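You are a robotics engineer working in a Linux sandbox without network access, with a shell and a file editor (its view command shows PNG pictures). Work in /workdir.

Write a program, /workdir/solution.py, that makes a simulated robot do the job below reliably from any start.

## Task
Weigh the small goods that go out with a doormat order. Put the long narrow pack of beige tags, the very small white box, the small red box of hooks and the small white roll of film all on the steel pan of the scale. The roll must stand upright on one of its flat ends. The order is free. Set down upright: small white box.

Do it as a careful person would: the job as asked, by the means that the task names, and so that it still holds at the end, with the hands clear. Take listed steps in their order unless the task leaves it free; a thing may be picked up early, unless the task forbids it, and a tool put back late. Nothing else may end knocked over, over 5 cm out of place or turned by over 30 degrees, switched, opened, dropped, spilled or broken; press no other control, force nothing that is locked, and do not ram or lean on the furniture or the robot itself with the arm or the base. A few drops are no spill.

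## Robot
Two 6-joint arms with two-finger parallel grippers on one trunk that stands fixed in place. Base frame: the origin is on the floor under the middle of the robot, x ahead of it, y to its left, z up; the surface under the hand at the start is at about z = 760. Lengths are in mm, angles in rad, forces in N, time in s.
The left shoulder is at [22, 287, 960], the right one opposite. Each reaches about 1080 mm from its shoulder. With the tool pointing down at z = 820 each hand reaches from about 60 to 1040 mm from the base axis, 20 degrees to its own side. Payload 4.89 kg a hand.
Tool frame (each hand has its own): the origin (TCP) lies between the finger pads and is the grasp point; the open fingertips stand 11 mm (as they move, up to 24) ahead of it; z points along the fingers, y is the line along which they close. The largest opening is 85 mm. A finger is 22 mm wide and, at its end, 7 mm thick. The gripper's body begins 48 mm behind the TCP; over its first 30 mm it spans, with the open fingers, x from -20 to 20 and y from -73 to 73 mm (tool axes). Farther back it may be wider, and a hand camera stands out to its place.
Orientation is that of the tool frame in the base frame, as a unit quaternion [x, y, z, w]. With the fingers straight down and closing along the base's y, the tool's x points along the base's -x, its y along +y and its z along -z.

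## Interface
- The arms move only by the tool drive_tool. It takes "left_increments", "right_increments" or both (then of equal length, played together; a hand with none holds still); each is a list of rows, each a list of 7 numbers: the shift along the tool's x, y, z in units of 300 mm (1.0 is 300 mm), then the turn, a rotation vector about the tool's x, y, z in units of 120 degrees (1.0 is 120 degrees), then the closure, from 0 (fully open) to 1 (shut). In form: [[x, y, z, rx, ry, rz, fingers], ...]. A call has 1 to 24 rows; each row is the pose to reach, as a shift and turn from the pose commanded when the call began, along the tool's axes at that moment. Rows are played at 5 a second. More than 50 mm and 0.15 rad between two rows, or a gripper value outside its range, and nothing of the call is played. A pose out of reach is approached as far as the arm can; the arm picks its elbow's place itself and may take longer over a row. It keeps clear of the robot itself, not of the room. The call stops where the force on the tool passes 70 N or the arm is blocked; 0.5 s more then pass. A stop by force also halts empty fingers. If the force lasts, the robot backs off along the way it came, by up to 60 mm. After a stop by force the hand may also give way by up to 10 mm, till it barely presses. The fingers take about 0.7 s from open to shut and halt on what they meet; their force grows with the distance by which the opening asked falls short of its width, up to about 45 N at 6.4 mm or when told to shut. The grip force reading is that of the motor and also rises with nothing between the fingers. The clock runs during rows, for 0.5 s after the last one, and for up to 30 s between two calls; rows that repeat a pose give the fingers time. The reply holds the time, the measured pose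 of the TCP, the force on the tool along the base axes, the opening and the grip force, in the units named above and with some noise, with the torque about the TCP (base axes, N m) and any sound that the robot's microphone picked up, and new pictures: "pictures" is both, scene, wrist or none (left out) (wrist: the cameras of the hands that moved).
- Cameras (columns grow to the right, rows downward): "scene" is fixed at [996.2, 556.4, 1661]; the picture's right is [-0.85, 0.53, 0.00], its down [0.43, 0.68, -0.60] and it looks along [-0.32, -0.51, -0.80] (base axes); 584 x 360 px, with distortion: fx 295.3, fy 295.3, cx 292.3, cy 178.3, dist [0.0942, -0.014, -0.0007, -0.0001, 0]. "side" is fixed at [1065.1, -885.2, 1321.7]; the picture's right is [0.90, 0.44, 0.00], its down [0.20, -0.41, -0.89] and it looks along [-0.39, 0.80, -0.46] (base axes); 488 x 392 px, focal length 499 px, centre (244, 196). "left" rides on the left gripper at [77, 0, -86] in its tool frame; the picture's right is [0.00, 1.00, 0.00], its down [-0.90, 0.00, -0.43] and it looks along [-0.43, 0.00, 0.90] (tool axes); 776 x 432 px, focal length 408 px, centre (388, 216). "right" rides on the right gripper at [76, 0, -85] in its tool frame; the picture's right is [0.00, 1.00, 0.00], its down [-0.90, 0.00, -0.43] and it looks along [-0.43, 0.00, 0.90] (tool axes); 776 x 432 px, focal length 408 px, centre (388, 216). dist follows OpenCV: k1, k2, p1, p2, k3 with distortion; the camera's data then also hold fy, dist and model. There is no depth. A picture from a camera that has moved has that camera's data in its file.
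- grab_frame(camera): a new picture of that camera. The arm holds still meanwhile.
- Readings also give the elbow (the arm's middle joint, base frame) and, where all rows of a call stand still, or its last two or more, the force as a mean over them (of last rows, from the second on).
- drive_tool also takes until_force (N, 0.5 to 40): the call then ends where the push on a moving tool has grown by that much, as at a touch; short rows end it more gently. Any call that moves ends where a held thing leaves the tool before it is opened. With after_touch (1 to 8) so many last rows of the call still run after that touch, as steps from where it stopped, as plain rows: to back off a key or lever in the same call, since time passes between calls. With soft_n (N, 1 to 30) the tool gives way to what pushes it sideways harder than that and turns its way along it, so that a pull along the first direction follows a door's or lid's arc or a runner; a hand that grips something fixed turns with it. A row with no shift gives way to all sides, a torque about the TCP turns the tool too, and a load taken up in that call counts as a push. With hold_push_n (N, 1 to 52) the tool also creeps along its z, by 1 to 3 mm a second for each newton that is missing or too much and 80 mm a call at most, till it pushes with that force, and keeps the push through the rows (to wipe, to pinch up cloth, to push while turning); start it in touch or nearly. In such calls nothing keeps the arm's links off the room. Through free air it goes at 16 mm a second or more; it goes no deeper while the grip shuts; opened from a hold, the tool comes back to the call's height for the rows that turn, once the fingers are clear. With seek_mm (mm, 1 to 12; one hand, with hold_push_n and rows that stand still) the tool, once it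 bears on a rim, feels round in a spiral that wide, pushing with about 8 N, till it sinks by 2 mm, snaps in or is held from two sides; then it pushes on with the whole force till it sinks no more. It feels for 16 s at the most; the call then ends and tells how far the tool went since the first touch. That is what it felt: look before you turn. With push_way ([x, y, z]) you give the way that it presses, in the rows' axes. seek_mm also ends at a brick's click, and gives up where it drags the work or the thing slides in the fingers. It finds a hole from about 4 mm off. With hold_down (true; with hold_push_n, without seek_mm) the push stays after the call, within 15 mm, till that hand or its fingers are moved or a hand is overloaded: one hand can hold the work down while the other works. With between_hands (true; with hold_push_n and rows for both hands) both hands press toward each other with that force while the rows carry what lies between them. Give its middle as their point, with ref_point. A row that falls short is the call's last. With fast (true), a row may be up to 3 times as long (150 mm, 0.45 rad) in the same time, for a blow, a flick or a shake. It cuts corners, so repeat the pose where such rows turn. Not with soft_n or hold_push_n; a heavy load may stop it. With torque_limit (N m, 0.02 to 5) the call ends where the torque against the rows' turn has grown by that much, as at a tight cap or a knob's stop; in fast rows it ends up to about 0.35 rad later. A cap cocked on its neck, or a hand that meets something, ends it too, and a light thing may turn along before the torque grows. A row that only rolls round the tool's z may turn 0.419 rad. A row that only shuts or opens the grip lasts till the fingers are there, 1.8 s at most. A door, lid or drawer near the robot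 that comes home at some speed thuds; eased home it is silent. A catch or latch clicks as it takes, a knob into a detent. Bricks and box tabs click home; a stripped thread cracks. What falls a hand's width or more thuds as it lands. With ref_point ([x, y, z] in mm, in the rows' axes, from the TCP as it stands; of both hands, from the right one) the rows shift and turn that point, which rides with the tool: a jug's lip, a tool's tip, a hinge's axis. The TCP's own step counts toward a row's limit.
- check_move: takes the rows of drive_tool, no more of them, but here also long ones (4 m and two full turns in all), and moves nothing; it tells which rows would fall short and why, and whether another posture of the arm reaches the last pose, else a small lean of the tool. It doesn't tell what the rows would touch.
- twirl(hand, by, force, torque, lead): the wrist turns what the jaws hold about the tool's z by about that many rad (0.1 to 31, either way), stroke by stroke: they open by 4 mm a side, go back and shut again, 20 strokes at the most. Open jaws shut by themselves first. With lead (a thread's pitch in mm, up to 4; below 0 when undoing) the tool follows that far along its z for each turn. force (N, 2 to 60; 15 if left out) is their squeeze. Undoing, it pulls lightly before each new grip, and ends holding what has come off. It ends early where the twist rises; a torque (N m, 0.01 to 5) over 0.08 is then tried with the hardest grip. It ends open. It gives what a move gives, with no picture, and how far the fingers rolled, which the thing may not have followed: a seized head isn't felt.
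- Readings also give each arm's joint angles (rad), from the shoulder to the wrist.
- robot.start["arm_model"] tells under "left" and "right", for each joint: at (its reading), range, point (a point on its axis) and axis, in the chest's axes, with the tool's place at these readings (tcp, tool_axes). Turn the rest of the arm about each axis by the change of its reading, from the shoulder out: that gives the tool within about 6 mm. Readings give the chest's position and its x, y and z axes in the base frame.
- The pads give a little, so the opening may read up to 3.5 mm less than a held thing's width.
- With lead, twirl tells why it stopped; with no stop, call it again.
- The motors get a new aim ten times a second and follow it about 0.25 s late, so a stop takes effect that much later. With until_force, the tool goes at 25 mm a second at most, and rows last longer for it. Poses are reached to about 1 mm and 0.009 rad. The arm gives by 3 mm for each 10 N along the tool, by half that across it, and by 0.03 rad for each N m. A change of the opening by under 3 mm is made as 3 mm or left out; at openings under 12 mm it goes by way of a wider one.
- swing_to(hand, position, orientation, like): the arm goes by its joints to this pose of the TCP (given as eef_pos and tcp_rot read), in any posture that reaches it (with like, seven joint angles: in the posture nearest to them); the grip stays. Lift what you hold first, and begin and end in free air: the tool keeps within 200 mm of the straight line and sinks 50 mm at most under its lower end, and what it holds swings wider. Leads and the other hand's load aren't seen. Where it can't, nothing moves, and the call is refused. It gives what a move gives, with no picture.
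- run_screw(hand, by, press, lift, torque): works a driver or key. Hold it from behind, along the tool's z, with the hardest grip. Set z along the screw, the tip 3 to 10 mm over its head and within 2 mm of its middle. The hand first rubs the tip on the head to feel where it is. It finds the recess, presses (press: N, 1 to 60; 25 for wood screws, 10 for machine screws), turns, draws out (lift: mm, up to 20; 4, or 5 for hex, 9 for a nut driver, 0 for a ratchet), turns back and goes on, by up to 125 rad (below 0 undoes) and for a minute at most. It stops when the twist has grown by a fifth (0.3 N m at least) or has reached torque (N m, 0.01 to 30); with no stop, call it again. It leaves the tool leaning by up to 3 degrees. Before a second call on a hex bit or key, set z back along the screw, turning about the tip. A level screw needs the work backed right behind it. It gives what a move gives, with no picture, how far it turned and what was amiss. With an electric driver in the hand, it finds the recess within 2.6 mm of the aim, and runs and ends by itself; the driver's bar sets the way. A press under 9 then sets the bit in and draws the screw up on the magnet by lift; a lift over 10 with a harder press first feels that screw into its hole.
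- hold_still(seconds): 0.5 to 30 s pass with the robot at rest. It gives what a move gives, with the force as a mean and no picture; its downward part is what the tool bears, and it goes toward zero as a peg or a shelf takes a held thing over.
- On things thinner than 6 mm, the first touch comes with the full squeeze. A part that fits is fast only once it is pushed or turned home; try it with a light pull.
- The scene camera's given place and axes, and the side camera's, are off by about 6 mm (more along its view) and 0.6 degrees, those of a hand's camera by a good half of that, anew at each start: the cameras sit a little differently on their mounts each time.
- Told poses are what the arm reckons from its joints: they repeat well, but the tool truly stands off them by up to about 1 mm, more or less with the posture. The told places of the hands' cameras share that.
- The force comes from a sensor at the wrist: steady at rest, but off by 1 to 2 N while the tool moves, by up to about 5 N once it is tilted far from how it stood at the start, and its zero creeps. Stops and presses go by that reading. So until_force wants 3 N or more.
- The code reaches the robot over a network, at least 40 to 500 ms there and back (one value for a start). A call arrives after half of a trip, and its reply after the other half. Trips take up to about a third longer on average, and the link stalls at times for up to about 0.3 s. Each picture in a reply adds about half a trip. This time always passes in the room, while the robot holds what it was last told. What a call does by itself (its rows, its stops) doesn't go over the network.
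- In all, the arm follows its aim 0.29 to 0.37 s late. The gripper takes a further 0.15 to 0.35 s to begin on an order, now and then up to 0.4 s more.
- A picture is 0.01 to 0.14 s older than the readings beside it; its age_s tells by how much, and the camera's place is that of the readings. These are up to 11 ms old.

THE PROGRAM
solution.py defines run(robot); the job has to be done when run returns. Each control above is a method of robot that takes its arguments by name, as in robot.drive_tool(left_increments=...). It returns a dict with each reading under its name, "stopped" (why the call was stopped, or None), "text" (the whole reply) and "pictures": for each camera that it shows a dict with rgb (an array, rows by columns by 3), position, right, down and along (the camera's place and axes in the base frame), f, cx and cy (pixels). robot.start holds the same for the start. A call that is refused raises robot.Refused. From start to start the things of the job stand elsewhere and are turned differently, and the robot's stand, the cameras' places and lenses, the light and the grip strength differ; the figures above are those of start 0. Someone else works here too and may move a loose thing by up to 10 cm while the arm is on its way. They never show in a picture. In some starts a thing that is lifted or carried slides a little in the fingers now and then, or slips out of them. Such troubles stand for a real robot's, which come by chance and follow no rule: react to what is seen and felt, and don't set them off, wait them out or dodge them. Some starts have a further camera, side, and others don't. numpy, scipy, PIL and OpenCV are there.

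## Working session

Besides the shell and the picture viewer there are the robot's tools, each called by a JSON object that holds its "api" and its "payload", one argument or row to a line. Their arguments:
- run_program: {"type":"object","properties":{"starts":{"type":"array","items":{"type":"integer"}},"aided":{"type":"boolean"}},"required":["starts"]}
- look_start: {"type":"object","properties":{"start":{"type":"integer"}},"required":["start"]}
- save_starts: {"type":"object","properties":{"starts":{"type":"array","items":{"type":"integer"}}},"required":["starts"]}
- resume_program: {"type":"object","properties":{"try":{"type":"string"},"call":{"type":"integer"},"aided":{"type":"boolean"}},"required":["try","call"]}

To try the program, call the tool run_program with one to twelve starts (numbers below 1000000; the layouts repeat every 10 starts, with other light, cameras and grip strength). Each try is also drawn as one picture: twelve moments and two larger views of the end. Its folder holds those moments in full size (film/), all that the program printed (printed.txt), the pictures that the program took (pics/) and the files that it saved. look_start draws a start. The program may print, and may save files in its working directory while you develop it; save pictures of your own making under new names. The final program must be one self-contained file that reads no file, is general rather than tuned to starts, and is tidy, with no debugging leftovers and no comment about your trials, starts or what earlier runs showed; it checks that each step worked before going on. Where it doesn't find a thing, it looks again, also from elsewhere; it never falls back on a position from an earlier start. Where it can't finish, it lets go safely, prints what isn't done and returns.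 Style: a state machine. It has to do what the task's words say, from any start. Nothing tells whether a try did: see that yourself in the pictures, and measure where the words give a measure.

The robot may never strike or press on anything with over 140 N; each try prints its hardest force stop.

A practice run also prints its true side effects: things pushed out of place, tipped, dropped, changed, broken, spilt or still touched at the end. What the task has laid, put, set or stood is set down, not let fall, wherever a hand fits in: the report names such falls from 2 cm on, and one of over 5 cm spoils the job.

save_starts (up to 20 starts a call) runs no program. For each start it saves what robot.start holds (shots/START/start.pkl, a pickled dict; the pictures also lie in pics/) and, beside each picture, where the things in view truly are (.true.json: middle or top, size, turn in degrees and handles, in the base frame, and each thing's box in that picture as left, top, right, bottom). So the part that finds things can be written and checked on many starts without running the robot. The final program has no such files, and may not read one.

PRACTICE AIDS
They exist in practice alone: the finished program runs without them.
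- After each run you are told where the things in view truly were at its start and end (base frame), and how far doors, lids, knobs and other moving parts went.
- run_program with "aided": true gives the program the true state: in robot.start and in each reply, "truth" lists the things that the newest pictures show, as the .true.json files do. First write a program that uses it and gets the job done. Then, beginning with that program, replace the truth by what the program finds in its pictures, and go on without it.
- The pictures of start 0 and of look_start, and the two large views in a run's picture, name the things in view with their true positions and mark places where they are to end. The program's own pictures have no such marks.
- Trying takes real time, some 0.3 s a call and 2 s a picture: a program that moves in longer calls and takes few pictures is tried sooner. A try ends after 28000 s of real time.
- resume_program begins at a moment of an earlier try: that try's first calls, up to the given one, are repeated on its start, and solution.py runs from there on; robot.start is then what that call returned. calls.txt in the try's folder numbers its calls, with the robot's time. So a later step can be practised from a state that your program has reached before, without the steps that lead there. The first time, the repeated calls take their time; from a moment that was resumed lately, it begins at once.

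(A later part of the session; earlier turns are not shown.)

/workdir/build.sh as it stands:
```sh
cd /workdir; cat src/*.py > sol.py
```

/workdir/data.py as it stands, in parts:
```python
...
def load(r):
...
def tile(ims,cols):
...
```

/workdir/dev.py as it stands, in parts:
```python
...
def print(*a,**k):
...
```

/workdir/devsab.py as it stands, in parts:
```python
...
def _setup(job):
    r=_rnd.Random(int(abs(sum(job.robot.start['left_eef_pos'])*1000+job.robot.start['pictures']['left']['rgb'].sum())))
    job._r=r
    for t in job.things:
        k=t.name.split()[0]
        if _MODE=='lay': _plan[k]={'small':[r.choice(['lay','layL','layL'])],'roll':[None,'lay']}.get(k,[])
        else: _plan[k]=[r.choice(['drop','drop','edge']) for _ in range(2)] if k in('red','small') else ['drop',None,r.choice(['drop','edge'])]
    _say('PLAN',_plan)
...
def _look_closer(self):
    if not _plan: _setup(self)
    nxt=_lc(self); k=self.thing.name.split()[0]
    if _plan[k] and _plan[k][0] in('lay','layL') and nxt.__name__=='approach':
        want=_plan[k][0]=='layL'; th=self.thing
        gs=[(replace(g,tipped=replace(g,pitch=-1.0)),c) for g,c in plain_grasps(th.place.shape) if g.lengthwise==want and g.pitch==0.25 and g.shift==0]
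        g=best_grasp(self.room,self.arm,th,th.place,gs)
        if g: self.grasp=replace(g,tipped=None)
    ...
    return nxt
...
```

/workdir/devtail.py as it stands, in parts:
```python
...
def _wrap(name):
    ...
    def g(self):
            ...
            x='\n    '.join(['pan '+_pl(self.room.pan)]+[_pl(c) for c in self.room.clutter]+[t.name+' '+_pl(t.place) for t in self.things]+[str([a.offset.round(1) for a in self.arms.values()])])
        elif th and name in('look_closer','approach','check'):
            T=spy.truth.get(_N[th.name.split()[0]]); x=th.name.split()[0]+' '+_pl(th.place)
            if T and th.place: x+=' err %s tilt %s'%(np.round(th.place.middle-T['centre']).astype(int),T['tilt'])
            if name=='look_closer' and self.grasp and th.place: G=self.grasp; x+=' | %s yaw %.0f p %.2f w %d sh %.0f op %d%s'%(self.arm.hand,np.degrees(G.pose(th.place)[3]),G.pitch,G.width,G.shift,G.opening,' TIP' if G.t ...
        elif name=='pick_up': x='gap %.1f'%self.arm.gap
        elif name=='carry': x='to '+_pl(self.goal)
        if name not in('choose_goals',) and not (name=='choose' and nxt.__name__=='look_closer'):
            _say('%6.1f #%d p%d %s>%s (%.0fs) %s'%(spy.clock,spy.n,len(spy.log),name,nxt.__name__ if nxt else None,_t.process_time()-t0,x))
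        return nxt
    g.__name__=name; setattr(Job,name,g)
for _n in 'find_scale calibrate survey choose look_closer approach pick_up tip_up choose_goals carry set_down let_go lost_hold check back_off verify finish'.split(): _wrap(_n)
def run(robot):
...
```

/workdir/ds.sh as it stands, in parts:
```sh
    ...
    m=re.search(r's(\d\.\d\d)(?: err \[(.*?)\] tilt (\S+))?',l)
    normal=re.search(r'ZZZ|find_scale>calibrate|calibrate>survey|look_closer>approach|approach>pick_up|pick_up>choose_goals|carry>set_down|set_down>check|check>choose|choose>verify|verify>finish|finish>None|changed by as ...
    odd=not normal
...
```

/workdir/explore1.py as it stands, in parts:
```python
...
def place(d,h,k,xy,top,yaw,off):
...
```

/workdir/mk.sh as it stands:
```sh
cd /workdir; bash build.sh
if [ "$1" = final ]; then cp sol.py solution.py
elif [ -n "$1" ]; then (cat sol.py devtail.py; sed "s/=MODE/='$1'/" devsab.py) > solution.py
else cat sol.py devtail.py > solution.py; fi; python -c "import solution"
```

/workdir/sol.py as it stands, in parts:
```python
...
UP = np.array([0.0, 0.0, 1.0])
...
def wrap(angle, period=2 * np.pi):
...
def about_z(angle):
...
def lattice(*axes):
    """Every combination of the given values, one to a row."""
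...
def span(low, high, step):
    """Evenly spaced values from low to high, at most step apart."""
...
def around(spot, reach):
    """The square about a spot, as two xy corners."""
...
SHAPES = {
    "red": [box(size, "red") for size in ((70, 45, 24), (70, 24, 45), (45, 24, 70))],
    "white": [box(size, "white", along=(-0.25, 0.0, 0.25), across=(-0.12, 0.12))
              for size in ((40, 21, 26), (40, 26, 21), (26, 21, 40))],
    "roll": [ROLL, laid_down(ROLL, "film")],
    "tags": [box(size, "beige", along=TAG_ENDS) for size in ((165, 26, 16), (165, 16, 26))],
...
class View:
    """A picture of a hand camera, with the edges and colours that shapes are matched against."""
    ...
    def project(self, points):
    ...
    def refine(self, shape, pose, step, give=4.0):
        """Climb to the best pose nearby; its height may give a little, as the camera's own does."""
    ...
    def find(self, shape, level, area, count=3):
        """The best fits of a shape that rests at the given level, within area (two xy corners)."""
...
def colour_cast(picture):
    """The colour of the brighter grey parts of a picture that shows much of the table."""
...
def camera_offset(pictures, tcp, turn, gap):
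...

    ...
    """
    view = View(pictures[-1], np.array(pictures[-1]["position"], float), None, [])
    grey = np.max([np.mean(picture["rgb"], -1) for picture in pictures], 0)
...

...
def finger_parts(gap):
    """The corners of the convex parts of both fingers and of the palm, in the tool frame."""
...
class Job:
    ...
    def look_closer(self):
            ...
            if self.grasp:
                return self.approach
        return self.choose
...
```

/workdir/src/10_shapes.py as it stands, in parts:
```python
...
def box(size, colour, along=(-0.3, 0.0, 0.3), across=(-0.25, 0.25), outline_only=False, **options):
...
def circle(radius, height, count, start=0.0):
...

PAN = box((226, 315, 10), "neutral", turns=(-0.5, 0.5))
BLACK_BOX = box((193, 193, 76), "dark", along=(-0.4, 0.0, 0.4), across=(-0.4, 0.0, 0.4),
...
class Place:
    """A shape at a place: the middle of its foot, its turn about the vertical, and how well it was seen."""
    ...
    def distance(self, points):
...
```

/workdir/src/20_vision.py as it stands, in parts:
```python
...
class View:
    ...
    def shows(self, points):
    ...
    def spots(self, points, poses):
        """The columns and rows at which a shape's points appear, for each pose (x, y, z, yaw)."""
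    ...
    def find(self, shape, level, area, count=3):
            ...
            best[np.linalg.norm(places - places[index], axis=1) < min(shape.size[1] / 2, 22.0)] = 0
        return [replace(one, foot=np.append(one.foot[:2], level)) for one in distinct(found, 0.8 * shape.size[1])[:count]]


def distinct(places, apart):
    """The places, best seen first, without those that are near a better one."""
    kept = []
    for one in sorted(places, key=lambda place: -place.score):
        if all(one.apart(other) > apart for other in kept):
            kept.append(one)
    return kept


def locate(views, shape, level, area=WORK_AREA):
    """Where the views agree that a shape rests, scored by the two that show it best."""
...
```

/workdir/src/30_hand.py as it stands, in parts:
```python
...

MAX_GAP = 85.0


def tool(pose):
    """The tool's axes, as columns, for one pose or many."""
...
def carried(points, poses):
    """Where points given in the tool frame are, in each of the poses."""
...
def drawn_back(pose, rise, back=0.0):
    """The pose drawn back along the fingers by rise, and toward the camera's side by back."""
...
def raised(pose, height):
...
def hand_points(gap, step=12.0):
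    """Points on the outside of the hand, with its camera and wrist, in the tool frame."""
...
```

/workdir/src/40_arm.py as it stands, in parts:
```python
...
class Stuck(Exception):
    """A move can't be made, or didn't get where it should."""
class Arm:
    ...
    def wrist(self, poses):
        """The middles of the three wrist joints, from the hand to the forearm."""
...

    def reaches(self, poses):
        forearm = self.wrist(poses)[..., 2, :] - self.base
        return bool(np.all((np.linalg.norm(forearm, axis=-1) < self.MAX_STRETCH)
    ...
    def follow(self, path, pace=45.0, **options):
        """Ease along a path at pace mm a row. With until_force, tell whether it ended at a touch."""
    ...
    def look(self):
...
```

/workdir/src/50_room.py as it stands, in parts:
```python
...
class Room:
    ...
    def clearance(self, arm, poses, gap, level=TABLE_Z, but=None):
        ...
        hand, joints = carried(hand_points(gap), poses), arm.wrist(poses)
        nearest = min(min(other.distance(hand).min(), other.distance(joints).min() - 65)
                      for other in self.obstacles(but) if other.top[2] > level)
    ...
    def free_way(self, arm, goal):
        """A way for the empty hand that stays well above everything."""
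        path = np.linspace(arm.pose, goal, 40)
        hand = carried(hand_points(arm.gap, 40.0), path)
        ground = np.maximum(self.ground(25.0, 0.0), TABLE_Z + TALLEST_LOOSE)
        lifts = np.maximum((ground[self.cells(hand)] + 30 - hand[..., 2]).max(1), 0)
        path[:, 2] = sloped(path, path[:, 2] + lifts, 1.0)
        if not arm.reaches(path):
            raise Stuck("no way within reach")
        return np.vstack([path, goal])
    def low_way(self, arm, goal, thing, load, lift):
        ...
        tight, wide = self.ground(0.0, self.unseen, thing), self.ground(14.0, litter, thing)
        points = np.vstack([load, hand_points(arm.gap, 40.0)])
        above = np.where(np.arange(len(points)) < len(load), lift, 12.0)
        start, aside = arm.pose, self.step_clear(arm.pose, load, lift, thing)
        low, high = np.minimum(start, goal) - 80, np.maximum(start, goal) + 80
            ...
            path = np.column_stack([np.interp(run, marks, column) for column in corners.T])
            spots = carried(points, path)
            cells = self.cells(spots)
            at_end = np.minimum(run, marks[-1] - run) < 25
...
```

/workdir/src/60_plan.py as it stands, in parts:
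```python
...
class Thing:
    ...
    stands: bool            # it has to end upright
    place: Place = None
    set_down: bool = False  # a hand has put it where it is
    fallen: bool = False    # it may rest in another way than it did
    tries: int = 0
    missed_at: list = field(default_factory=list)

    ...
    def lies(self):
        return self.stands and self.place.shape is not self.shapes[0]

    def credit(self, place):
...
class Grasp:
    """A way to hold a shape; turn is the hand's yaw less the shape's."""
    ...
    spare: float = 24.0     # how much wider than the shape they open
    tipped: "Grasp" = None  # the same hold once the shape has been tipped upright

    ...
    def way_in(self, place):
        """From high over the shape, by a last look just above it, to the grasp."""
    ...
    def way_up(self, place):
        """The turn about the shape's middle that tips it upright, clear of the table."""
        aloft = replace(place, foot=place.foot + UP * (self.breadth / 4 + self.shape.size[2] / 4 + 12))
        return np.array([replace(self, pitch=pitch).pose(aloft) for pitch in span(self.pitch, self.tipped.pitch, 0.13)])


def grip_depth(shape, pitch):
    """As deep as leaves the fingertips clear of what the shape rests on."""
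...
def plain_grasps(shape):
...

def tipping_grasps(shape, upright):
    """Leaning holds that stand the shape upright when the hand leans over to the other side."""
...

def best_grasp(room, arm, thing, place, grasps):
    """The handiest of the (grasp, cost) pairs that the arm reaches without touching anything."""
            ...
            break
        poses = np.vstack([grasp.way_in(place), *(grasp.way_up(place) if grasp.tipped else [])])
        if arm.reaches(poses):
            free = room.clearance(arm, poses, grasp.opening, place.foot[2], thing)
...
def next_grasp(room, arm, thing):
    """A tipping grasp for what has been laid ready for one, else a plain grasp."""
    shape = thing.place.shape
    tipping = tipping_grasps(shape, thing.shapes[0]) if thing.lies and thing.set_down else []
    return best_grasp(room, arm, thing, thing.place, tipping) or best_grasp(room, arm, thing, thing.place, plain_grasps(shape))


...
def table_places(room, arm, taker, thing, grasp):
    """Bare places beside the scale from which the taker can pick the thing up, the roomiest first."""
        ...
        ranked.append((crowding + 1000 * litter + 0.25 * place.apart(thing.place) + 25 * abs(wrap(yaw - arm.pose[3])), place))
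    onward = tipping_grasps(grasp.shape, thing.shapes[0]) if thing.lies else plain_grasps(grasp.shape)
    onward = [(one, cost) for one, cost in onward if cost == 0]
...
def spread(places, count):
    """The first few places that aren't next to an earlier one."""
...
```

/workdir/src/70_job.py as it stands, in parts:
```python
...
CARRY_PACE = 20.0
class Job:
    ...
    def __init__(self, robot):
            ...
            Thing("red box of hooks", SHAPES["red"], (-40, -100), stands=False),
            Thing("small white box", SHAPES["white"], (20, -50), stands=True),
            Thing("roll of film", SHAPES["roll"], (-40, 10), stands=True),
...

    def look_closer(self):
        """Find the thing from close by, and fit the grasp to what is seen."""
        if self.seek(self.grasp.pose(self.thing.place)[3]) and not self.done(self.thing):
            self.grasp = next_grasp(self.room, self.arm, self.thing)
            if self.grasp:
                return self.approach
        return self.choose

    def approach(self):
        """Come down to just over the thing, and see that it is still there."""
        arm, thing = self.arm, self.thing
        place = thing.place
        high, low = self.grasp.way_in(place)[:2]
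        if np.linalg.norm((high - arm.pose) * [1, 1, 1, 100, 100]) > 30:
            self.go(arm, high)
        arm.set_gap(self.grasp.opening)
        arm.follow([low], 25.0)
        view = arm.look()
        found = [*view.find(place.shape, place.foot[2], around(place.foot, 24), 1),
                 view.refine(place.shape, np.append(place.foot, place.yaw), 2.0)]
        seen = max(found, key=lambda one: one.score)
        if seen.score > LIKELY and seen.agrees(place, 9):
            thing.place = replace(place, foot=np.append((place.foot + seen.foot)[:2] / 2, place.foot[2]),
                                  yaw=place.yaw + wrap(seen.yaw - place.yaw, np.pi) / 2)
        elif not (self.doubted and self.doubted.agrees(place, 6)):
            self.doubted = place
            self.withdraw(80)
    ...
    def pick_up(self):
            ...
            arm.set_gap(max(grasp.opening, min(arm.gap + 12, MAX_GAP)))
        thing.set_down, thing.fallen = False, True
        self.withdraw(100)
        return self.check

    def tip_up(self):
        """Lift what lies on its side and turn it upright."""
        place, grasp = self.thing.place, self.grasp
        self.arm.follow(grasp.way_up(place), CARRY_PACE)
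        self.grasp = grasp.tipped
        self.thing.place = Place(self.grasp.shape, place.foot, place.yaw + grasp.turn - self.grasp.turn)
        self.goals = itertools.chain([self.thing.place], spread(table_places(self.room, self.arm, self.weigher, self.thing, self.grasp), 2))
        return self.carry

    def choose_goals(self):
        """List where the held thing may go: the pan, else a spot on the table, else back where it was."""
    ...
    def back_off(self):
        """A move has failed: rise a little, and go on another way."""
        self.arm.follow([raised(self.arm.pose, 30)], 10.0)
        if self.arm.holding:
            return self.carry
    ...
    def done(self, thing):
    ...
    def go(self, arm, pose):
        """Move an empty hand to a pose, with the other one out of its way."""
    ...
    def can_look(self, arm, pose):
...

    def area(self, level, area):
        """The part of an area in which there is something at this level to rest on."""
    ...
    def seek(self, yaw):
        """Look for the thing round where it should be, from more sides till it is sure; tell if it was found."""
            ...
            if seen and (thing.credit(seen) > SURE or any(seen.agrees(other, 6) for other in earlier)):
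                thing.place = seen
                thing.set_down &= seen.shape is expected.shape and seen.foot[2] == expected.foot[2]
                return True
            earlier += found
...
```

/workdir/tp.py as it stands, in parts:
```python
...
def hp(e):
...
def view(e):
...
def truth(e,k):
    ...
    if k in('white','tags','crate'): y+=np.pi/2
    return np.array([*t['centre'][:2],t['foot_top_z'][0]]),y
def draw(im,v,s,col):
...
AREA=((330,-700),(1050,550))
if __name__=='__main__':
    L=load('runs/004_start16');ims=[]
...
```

View /workdir/v/a.png

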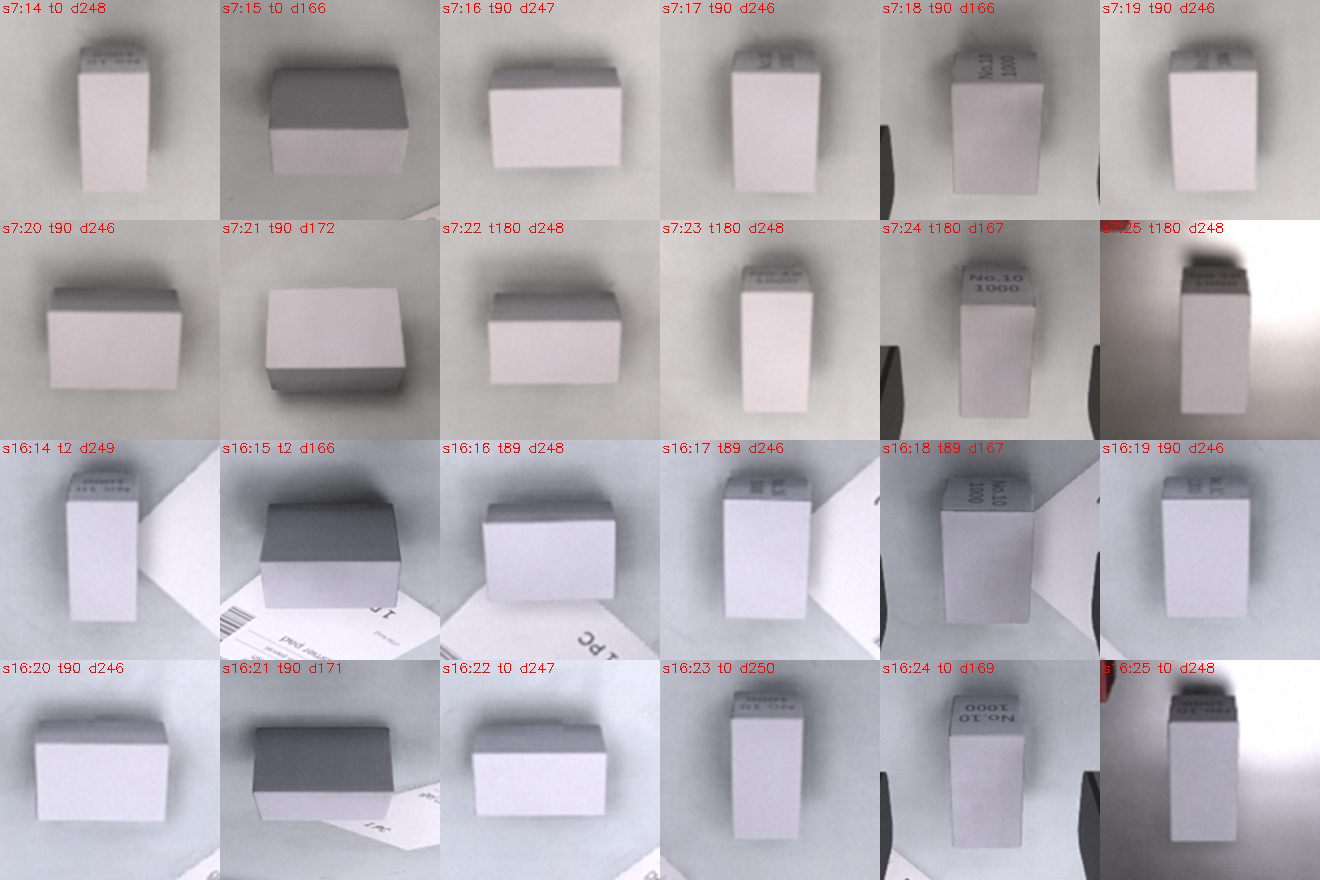

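```bash
cd /workdir && cat > tw2.py <<'E'
from tp import *
import sol
def patches(v,place,res=2):
    # returns list of (end, squareness, patch) ; patch rows along box's 26 side
    L,w,h=place.shape.size;R=about_z(place.yaw);out=[]
    for end in(-1,1):
        n=R[:,0]*end;mid=place.middle+n*L/2
        d=v.eye-mid;sq=d@n/np.linalg.norm(d)
        if sq<.25: continue
        up=UP if h==26 else R[:,1]
        right=np.cross(up,n)
        g=lattice(np.arange(-30,31)/2,np.arange(-25,26)/2)
        P=mid-g[:,:1]*up+g[:,1:]*right
        uv=(v.project(P)-.5).astype(np.float32).reshape(61,51,2)
        out.append((end,sq,np.linalg.norm(d),cv2.remap(v.rgb.mean(-1),uv,None,cv2.INTER_CUBIC),up))
    return out
if __name__=='__main__':
  res=[]
  for r in sorted(glob.glob('runs/00[89]*')+glob.glob('runs/010*')):
    for e in load(r):
        if 'small' in e['tag'] and 'white' in e['T'] and e['tag'].startswith('approach'):
            t=e['T']['white'];v=view.__wrapped__(e) if 0 else None
            p,Rm=hp(e);v=View(e['pic'],np.array(e['pic']['position']),colour_cast(e['pic']),[c@Rm.T+p for c in finger_parts(e['gap'])])
            sh=SHAPES['white'][0 if abs(t['tilt']-90)>45 else 1]
            f=v.find(sh,t['foot_top_z'][0],around(np.array(t['centre']),20),1)
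            if not f: continue
            f=v.refine(sh,np.append(f[0].foot,f[0].yaw),2,9)
            for q in patches(v,f): res.append((e['id'],t['tilt'])+q)
  pickle.dump(res,open('tw2.pkl','wb'))
  ims=[]
  for id,tilt,end,sq,d,P,up in res:
    im=np.clip((P/np.median(P)-.5)*400,0,255).astype(np.uint8);im=cv2.cvtColor(cv2.resize(im,None,fx=3,fy=3),cv2.COLOR_GRAY2BGR)
    cv2.putText(im,'%s t%d %.2f'%(id[1:],tilt,sq),(2,12),0,.4,(0,0,255),1);ims.append(im)
  cv2.imwrite('v/a.png',tile(ims,8))
E
python tw2.py
```

```text
(no output)
```

View /workdir/v/a.png

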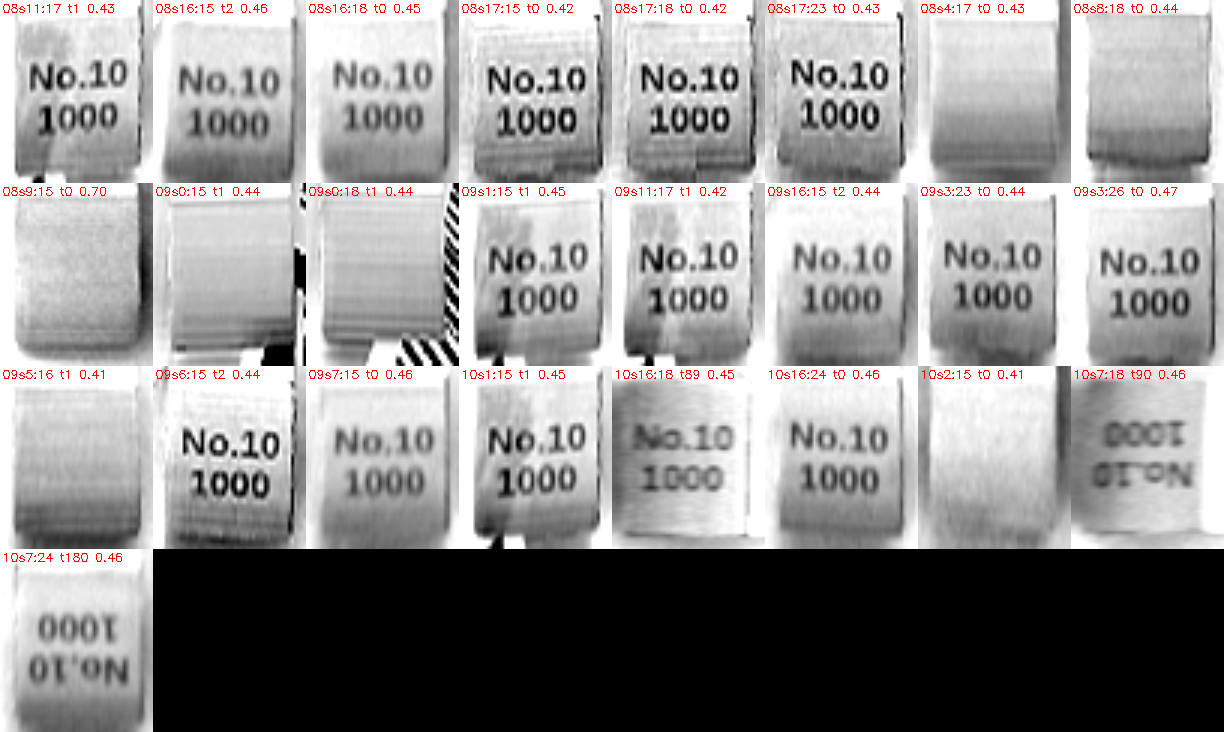

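```bash
cd /workdir && cat > tw3.py <<'E'
import pickle,cv2,numpy as np
def lettering(lines):
    rows=[]
    for text,width in lines:
        ink=np.zeros((60,200),np.uint8)
        cv2.putText(ink,text,(10,45),cv2.FONT_HERSHEY_SIMPLEX,1.4,255,5)
        x,y,w,h=cv2.boundingRect(ink)
        line=cv2.resize(ink[y:y+h,x:x+w],(2*width,10),interpolation=cv2.INTER_AREA)
        rows.append(np.pad(line,((2,2),(18-width,18-width))))
    return cv2.GaussianBlur(255-np.vstack(rows).astype(np.float32),(0,0),.8)
def fine(a): return a-cv2.GaussianBlur(a,(0,0),2.5)
T=lettering((("No.10",17),("1000",13)))
for id,tilt,end,sq,d,P,up in pickle.load(open('tw2.pkl','rb')):
    P=fine(cv2.GaussianBlur(P,(0,0),.5))
    print(id,tilt,*['%.2f'%cv2.matchTemplate(P,fine(t),cv2.TM_CCOEFF_NORMED).max() for t in(T,T[::-1,::-1].copy())],end=' | ')
print(cv2.__version__)
cv2.imwrite('v/a.png',cv2.resize(T,None,fx=4,fy=4))
E
python tw3.py
```

```text
008s11:17 1 0.63 0.32 | 008s16:15 2 0.73 0.33 | 008s16:18 0 0.74 0.34 | 008s17:15 0 0.60 0.35 | 008s17:18 0 0.63 0.33 | 008s17:23 0 0.56 0.36 | 008s4:17 0 0.19 0.19 | 008s8:18 0 0.22 0.24 | 008s9:15 0 0.22 0.26 | 009s0:15 1 0.23 0.25 | 009s0:18 1 0.20 0.25 | 009s1:15 1 0.69 0.32 | 009s11:17 1 0.66 0.31 | 009s16:15 2 0.69 0.31 | 009s3:23 0 0.65 0.31 | 009s3:26 0 0.75 0.32 | 009s5:16 1 0.23 0.27 | 009s6:15 2 0.54 0.31 | 009s7:15 0 0.73 0.37 | 010s1:15 1 0.61 0.32 | 010s16:18 89 0.69 0.32 | 010s16:24 0 0.67 0.34 | 010s2:15 0 0.22 0.19 | 010s7:18 90 0.44 0.65 | 010s7:24 180 0.37 0.72 | 4.12.0[ WARN:0@0.042] global loadsave.cpp:1063 imwrite_ Unsupported depth image for selected encoder is fallbacked to CV_8U.
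```

```bash
cd /workdir && python - <<'E'
def sub(p,old,new):
    s=open(p).read(); assert s.count(old)==1,(p,old,s.count(old)); open(p,'w').write(s.replace(old,new))
# shapes: the print
sub('src/10_shapes.py','''PAN = box((226''','''def lettering(*lines):
    """A picture of printed lines (text, width in mm) that are 5 mm high, at two pixels to the mm."""
    rows = []
    for text, width in lines:
        ink = cv2.putText(np.zeros((60, 200), np.uint8), text, (10, 45), cv2.FONT_HERSHEY_SIMPLEX, 1.4, 255, 5)
        x, y, w, h = cv2.boundingRect(ink)
        line = cv2.resize(ink[y:y + h, x:x + w], (2 * width, 10), interpolation=cv2.INTER_AREA)
        rows.append(np.pad(line, ((2, 2), (18 - width, 18 - width))))
    return cv2.GaussianBlur(np.float32(255 - np.vstack(rows)), (0, 0), 0.8)


WHITE_BOX_LABEL = lettering(("No.10", 17), ("1000", 13))
PAN = box((226''')
sub('src/20_vision.py','''        return [replace(one, foot=np.append(one.foot[:2], level)) for one in distinct(found, 0.8 * shape.size[1])[:count]]
''','''        return [replace(one, foot=np.append(one.foot[:2], level)) for one in distinct(found, 0.8 * shape.size[1])[:count]]

    def read(self, label, place, end):
        """Which way is up for a label on an end (1 or -1) of a box, in the box's axes; None if none shows."""
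        fit = self.refine(place.shape, np.append(place.foot, place.yaw), 3.0)
        outward, up = np.array([end, 0.0, 0.0]), np.eye(3)[1 + np.argmax(fit.shape.size[1:])]
        face = lattice(span(15, -15, 0.5), span(-12.5, 12.5, 0.5)) @ [up, np.cross(up, outward)] + outward * fit.shape.size / 2
        at = self.project(face @ about_z(fit.yaw).T + fit.middle) - 0.5
        patch = cv2.remap(self.rgb.mean(-1), np.float32(at).reshape(61, 51, 2), None, cv2.INTER_CUBIC)
        patch, label = (cv2.GaussianBlur(one, (0, 0), 0.5) - cv2.GaussianBlur(one, (0, 0), 2.5) for one in (patch, label))
        right, wrong = (cv2.matchTemplate(patch, one, cv2.TM_CCOEFF_NORMED).max() for one in (label, cv2.flip(label, -1)))
        return up * np.sign(right - wrong) if max(right, wrong) > 0.45 and abs(right - wrong) > 0.1 else None
''')
# arm outline
sub('src/40_arm.py','''    def reaches(self, poses):
''','''    def outline(self, poses):
        """Points on the outside of the hand and on the underside of the wrist, in each of the poses."""
        joints = self.wrist(poses)[:, :, None] + circle(60.0, -45.0, 8)
        return np.hstack([carried(hand_points(self.gap, 40.0), poses), joints.reshape(len(poses), -1, 3)])

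    def reaches(self, poses):
''')
sub('src/50_room.py','other.distance(joints).min() - 65)','other.distance(joints).min() - 72)')
sub('src/50_room.py','''        """A way for the empty hand that stays well above everything."""
        path = np.linspace(arm.pose, goal, 40)
        hand = carried(hand_points(arm.gap, 40.0), path)
''','''        """A way for the empty hand that stays well above everything; it may begin at the edge of the reach."""
        path = np.linspace(arm.pose, goal, 40)
        hand = arm.outline(path)
''')
sub('src/50_room.py','''        if not arm.reaches(path):
            raise Stuck("no way within reach")''','''        if not arm.reaches(path[15:]):
            raise Stuck("no way within reach")''')
sub('src/50_room.py','''        points = np.vstack([load, hand_points(arm.gap, 40.0)])
        above = np.where(np.arange(len(points)) < len(load), lift, 12.0)
''','')
sub('src/50_room.py','''            spots = carried(points, path)
''','''            spots = np.hstack([carried(load, path), arm.outline(path)])
            above = np.where(np.arange(spots.shape[1]) < len(load), lift, 12.0)
''')
# plan
sub('src/60_plan.py','''    place: Place = None
''','''    label: np.ndarray = None    # print on one of its ends, which tells its top from its bottom
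    place: Place = None
''')
sub('src/60_plan.py','''    tries: int = 0
''','''    shaken: bool = False    # it has had a fall, and hasn't been seen right side up since
    upside: tuple = (0, 0, 1)   # where its label says that its top is, in the axes of its place
    tries: int = 0
''')
sub('src/60_plan.py','''        return self.stands and self.place.shape is not self.shapes[0]
''','''        return self.stands and (self.place.shape is not self.shapes[0] or self.upside[2] < 0)
''')
sub('src/60_plan.py','''        """The turn about the shape's middle that tips it upright, clear of the table."""
        aloft = replace(place, foot=place.foot + UP * (self.breadth / 4 + self.shape.size[2] / 4 + 12))
        return np.array([replace(self, pitch=pitch).pose(aloft) for pitch in span(self.pitch, self.tipped.pitch, 0.13)])
''','''        """The quarter turn about the shape's middle that tips it, clear of the table."""
        aloft = replace(place, foot=place.foot + UP * (self.breadth / 4 + self.shape.size[2] / 4 + 12))
        return np.array([replace(self, pitch=pitch).pose(aloft) for pitch in span(self.pitch, self.tipped.pitch, 0.13)])

    def after_tipping(self, place):
        return Place(self.tipped.shape, place.foot, place.yaw + self.turn - self.tipped.turn)

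    def sweep(self, place):
        """The poses that the hand passes on its way in and, if it tips the shape, on its way round and out."""
        if not self.tipped:
            return self.way_in(place)
        return np.vstack([self.way_in(place), self.way_up(place), self.tipped.way_in(self.after_tipping(place))])
''')
sub('src/60_plan.py','''    tipped: "Grasp" = None  # the same hold once the shape has been tipped upright''','''    tipped: "Grasp" = None  # the same hold once the shape has been tipped''')
s=open('src/60_plan.py').read()
old=s[s.index('def tipping_grasps'):s.index('def best_grasp')]
sub('src/60_plan.py',old,'''def tipping_grasps(thing):
    """Leaning holds that give the thing a quarter turn toward upright as the hand leans over the other way."""
    shape = thing.place.shape
    after = thing.shapes[1] if shape is thing.shapes[0] else thing.shapes[0]
    for turn, (pitch, end) in itertools.product(np.arange(4) * np.pi / 2, np.radians([(35, -55), (-55, 35)])):
        grasp = Grasp(shape, turn, pitch, min(grip_depth(shape, pitch), grip_depth(after, end)))
        rising_side = about_z(turn)[:, 0] * np.sign(end - pitch)
        if grasp.breadth == after.size[2] and rising_side @ thing.upside > -0.5:
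            tipped = Grasp(after, 0.0 if grasp.width == after.size[1] else np.pi / 2, end, grasp.depth)
            yield replace(grasp, tipped=tipped), 0.0


''')
sub('src/60_plan.py','''        poses = np.vstack([grasp.way_in(place), *(grasp.way_up(place) if grasp.tipped else [])])
''','''        poses = grasp.sweep(place)
''')
sub('src/60_plan.py','''    shape = thing.place.shape
    tipping = tipping_grasps(shape, thing.shapes[0]) if thing.lies and thing.set_down else []
    return best_grasp(room, arm, thing, thing.place, tipping) or best_grasp(room, arm, thing, thing.place, plain_grasps(shape))
''','''    tipping = tipping_grasps(thing) if thing.lies and thing.set_down else []
    return (best_grasp(room, arm, thing, thing.place, tipping)
            or best_grasp(room, arm, thing, thing.place, plain_grasps(thing.place.shape)))
''')
sub('src/60_plan.py','''tipping_grasps(grasp.shape, thing.shapes[0]) if thing.lies''','''tipping_grasps(thing) if thing.lies''')
# job
sub('src/70_job.py','''(20, -50), stands=True),''','''(20, -50), stands=True, label=WHITE_BOX_LABEL),''')
s=open('src/70_job.py').read()
old=s[s.index('    def look_closer'):s.index('    def approach')]
sub('src/70_job.py',old,'''    def look_closer(self):
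        """Find the thing from close by."""
        thing = self.thing
        if not self.seek(self.grasp.pose(thing.place)[3]) or self.done(thing):
            return self.choose
        return self.read_label if thing.shaken and thing.label is not None else self.fit_grasp

    def read_label(self):
        """After a fall a box may rest on its top or on either side: the print on one of its ends tells."""
        thing, place, upside = self.thing, self.thing.place, None
        axis = about_z(place.yaw)[:, 0]
        for end in sorted((1, -1), key=lambda one: one * axis[0]):
            pose = self.facing(place.middle, end * axis)
            if upside is None and pose is not None and place.shape.size[0] > place.shape.size[2]:
                self.go(self.arm, pose)
                upside = self.arm.look().read(thing.label, place, end)
        thing.upside = UP if upside is None else upside
        thing.shaken = thing.lies
        return self.fit_grasp

    def fit_grasp(self):
        """Choose the grasp anew for what has been seen."""
        self.grasp = next_grasp(self.room, self.arm, self.thing)
        return self.approach if self.grasp else self.choose

''')
s=open('src/70_job.py').read()
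old=s[s.index('    def tip_up'):s.index('    def choose_goals')]
sub('src/70_job.py',old,'''    def tip_up(self):
        """Lift what isn't upright and give it a quarter turn; it goes back on the same spot."""
        thing, grasp = self.thing, self.grasp
        self.arm.follow(grasp.way_up(thing.place), CARRY_PACE)
        self.grasp, thing.place, thing.upside = grasp.tipped, grasp.after_tipping(thing.place), UP
        self.goals = itertools.chain([thing.place], spread(table_places(self.room, self.arm, self.weigher, thing, self.grasp), 2))
        return self.carry

''')
sub('src/70_job.py','''        thing.set_down, thing.fallen = False, True
        self.unchecked = list(self.things)
''','''        thing.set_down, thing.fallen, thing.shaken = False, True, True
        self.unchecked = list(self.things)
''')
sub('src/70_job.py','''        self.arm.follow([raised(self.arm.pose, 30)], 10.0)
''','''        if self.arm.reaches(raised(self.arm.pose, 30)):
            self.arm.follow([raised(self.arm.pose, 30)], 10.0)
''')
sub('src/70_job.py','''    def area(self, level, area):''','''    def facing(self, spot, normal):
        """The pose from which the hand's camera sees a side of a thing most squarely, if there is one."""
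        poses = [drawn_back(np.append(spot, angles), 70, -8) for angles in lattice(span(-2.4, 2.4, 0.3), (0.0, 0.4))]
        poses.sort(key=lambda pose: tool(pose) @ CAMERA_AXIS @ normal + 0.05 * abs(pose[3] - self.arm.pose[3]))
        return next((pose for pose in poses if tool(pose) @ CAMERA_AXIS @ normal < -0.25 and self.can_look(self.arm, pose)), None)

    def area(self, level, area):''')
sub('src/70_job.py','''                thing.place = seen
                thing.set_down &= seen.shape is expected.shape and seen.foot[2] == expected.foot[2]
''','''                thing.place = replace(seen, yaw=expected.yaw + wrap(seen.yaw - expected.yaw, np.pi))
                thing.set_down &= seen.shape is expected.shape and seen.foot[2] == expected.foot[2]
                thing.shaken |= thing.lies
''')
sub('src/30_hand.py','''MAX_GAP = 85.0
''','''MAX_GAP = 85.0
CAMERA_AXIS = np.array([-0.43, 0.0, 0.90])
''')
sub('devtail.py',"elif th and name in('look_closer','approach','check'):","elif name=='read_label': x='upside %s'%(th.upside,)\n        elif th and name in('fit_grasp','approach','check'):")
sub('devtail.py',"if name=='look_closer' and self.grasp","if name=='fit_grasp' and self.grasp")
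sub('devtail.py',"not (name=='choose' and nxt.__name__=='look_closer')","not (name=='choose' and nxt.__name__=='look_closer') and not (name=='look_closer' and nxt.__name__=='fit_grasp')")
sub('devtail.py',"look_closer approach","look_closer read_label fit_grasp approach")
s=open('devsab.py').read().replace('look_closer','fit_grasp').replace("g.pitch==0.25 and ","g.pitch==0 and ")
s=s.replace("best_grasp(self.room,self.arm,th,th.place,gs)","best_grasp(self.room,self.arm,th,th.place,gs)")
s=s.replace("['lay','layL','layL'])]","['lay','layL','layL']),r.choice([None,'layL'])]")
open('devsab.py','w').write(s)
s=open('ds.sh').read().replace('look_closer','fit_grasp').replace('ZZZ|','');open('ds.sh','w').write(s)
E
cat tplan.py; bash mk.sh lay
```

```text
from tp import *
import pickle
class Rb:
    Refused=KeyError
    def __init__(s,n): s.start=pickle.load(open(f'shots/{n}/start.pkl','rb'))
def world(n):
    T={}
    for f in glob.glob(f'shots/{n}/pics/*.true.json'):
        for t in json.load(open(f))['things']: T[t['name']]=t
    e={'T':{k:T[v] for k,v in NAMES.items() if v in T}}
    J=Job(Rb(n));R=J.room
    f,y=truth(e,'pan');R.pan=Place(PAN,f,wrap(y,np.pi));R.bare[:]=True;R.unseen=0.
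    d=R.pan.foot-[710,-350,855]
    for f,y,s in(((697,267),-.052,BLACK_BOX),((518,229),0,TAPE),((536,334),0,TAPE)): R.clutter.append(Place(s,np.append(f,760)+d,y))
    g=R.grid-d;R.bare=(g[:,0]<785)&~((abs(g[:,0]-705)<45)&(abs(g[:,1]-15)<60))&(g[:,1]<400)
    for t,k in zip(J.things,('red','white','roll','tags')):
        f,y=truth(e,k);f[2]=760;t.place=Place(t.shapes[0],f,0 if k=='roll' else y)
    return J
if __name__=='__main__':
  for n in map(int,sys.argv[1:]):
    J=world(n);R=J.room;print('layout',n,R.pan.foot)
    for t in J.things:
        for _ in range(2):
            t0=time.time()
            for arm in J.arms.values():
                g=next_grasp(R,arm,t)
                if g: break
            if not g: print('  NO GRASP',t.name);break
            arm.pose=g.pose(t.place);arm.gap=g.width;J.arm=arm;J.thing=t;J.grasp=g;t1=time.time()
            J.choose_goals();goal=next(J.goals);t2=time.time()
            load=(t.place.points-arm.pose[:3])@tool(arm.pose)
            way=R.low_way(arm,g.pose(goal),t,load,g.lift)
            d=way[:,2]-arm.pose[2]
            print('  %-5s %s at %s yaw %4.0f p %.2f w %d sh %3.0f op %d free %.0f -> %s yaw %.0f len %.0f lift %s (%.1f %.1f %.1f)'%(t.name[:5],arm.hand[0],t.place.foot[:2].round(),np.degrees(arm.pose[3]),g.pitch,g.width,g.shift,g.opening,R.clearance(arm,g.way_in(t.place),g.opening,760,t),goal.foot.round(),np.degrees(way[-1,3]),np.linalg.norm(np.diff(way[:,:2],axis=0),axis=1).sum(),d[np.linspace(0,len(d)-1,8).astype(int)].round().astype(int),t1-t0,t2-t1,time.time()-t2))
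            t.place=goal;t.set_down=True
            if J.done(t): break
```

```bash
cd /workdir && python tplan.py 0 2 4 9 | cut -c1-190
```

```text
layout 0 [ 710. -350.  855.]
  red b r at [ 507. -125.] yaw   75 p 0.00 w 45 sh   0 op 69 free 21 -> [ 670. -450.  865.] yaw 0 len 469 lift [ 25  25  38 106 130 130 130 130] (0.0 0.0 3.4)
  small r at [755.  38.] yaw  -66 p 0.00 w 21 sh   0 op 45 free 50 -> [ 730. -390.  865.] yaw 0 len 431 lift [ 26  38  38  26 131 131 131 131] (0.0 0.0 2.3)
  roll  l at [878. 315.] yaw    0 p 0.00 w 58 sh   0 op 82 free 14 -> [600.  10. 760.] yaw 0 len 459 lift [44 56 56 56 56 56 56 44] (0.1 0.7 2.9)
  roll  r at [600.  10.] yaw    0 p 0.00 w 58 sh   0 op 82 free 91 -> [ 670. -340.  865.] yaw 0 len 360 lift [ 44  44  44 110 149 149 149 149] (0.0 0.0 2.0)
  pack  l at [892. 367.] yaw   -3 p 0.00 w 26 sh   0 op 50 free 37 -> [560.  30. 760.] yaw 0 len 598 lift [22 34 34 34 38 34 34 22] (0.1 0.8 3.9)
  pack  r at [560.  30.] yaw    0 p 0.00 w 26 sh   0 op 50 free 84 -> [ 710. -240.  865.] yaw 0 len 311 lift [ 22  34  34  22  22 107 127 127] (0.0 0.0 1.9)
layout 2 [ 710. -400.  855.]
  red b r at [ 577. -175.] yaw   78 p 0.00 w 70 sh   0 op 85 free 17 -> [ 670. -500.  865.] yaw 0 len 345 lift [ 50 130 130 130 130 130 130 130] (0.1 0.0 2.4)
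  small r at [ 703. -176.] yaw  -70 p 0.00 w 21 sh  -6 op 45 free 14 -> [ 730. -450.  865.] yaw 0 len 308 lift [ 26  26  92 131 131 131 131 131] (0.0 0.0 1.2)
  roll  l at [878. 265.] yaw    0 p 0.00 w 58 sh   0 op 82 free 14 -> [600. -40. 760.] yaw 0 len 459 lift [44 56 56 56 56 56 56 44] (0.1 0.7 3.1)
  roll  r at [600. -40.] yaw    0 p 0.00 w 58 sh   0 op 82 free 91 -> [ 670. -390.  865.] yaw 0 len 360 lift [ 44  44  44 110 149 149 149 149] (0.0 0.0 1.6)
  pack  l at [892. 317.] yaw   -3 p 0.00 w 26 sh   0 op 50 free 37 -> [560. -20. 760.] yaw 0 len 573 lift [22 34 34 34 85 34 34 22] (0.1 0.6 4.4)
  pack  r at [560. -20.] yaw    0 p 0.00 w 26 sh   0 op 50 free 84 -> [ 710. -290.  865.] yaw 0 len 311 lift [ 22  34  34  22  22 107 127 127] (0.0 0.0 2.1)
layout 4 [ 710. -400.  855.]
  red b r at [ 482. -153.] yaw  -29 p 0.00 w 45 sh   0 op 69 free 48 -> [ 670. -500.  865.] yaw 0 len 468 lift [ 25  25  66 130 130 130 130 130] (0.0 0.0 3.2)
  small r at [ 697. -123.] yaw  -35 p 0.00 w 21 sh   0 op 45 free 51 -> [ 730. -440.  865.] yaw 0 len 330 lift [ 26  26  85 131 131 131 131 131] (0.0 0.0 1.8)
  roll  l at [878. 265.] yaw    0 p 0.00 w 58 sh   0 op 82 free 14 -> [600. -40. 760.] yaw 0 len 459 lift [44 56 56 56 56 56 56 44] (0.2 0.8 3.2)
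  roll  r at [600. -40.] yaw    0 p 0.00 w 58 sh   0 op 82 free 91 -> [ 670. -390.  865.] yaw 0 len 360 lift [ 44  44  44 110 149 149 149 149] (0.0 0.0 1.7)
  pack  l at [892. 317.] yaw   -3 p 0.00 w 26 sh   0 op 50 free 37 -> [560. -20. 760.] yaw 0 len 573 lift [22 34 34 34 85 34 34 22] (0.1 0.6 4.1)
  pack  r at [560. -20.] yaw    0 p 0.00 w 26 sh   0 op 50 free 84 -> [ 710. -290.  865.] yaw 0 len 311 lift [ 22  34  34  22  22 107 127 127] (0.0 0.0 2.4)
layout 9 [ 710. -450.  855.]
  red b r at [ 598. -147.] yaw  -23 p 0.00 w 45 sh   0 op 69 free 65 -> [ 670. -550.  865.] yaw 0 len 508 lift [ 25  37  25 130 130 130 130 130] (0.0 0.0 1.9)
  small r at [ 662. -248.] yaw  -55 p 0.50 w 21 sh   0 op 45 free 15 -> [ 740. -500.  865.] yaw 0 len 314 lift [ 23  23 109 128 128 128 128 128] (0.2 0.0 1.3)
  roll  l at [878. 215.] yaw    0 p 0.00 w 58 sh   0 op 82 free 14 -> [600. -90. 760.] yaw 0 len 459 lift [44 56 56 56 56 56 56 44] (0.1 0.6 2.9)
  roll  r at [600. -90.] yaw    0 p 0.00 w 58 sh   0 op 82 free 91 -> [ 670. -440.  865.] yaw 0 len 360 lift [ 44  44  44 110 149 149 149 149] (0.0 0.0 1.5)
  pack  l at [892. 267.] yaw   -3 p 0.00 w 26 sh   0 op 50 free 37 -> [560. -70. 760.] yaw 0 len 567 lift [22 34 98 34 38 34 34 22] (0.0 0.6 3.3)
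  pack  r at [560. -70.] yaw    0 p 0.00 w 26 sh   0 op 50 free 84 -> [ 710. -340.  865.] yaw 0 len 311 lift [ 22  34  34  22  22 107 127 127] (0.0 0.0 2.6)
```

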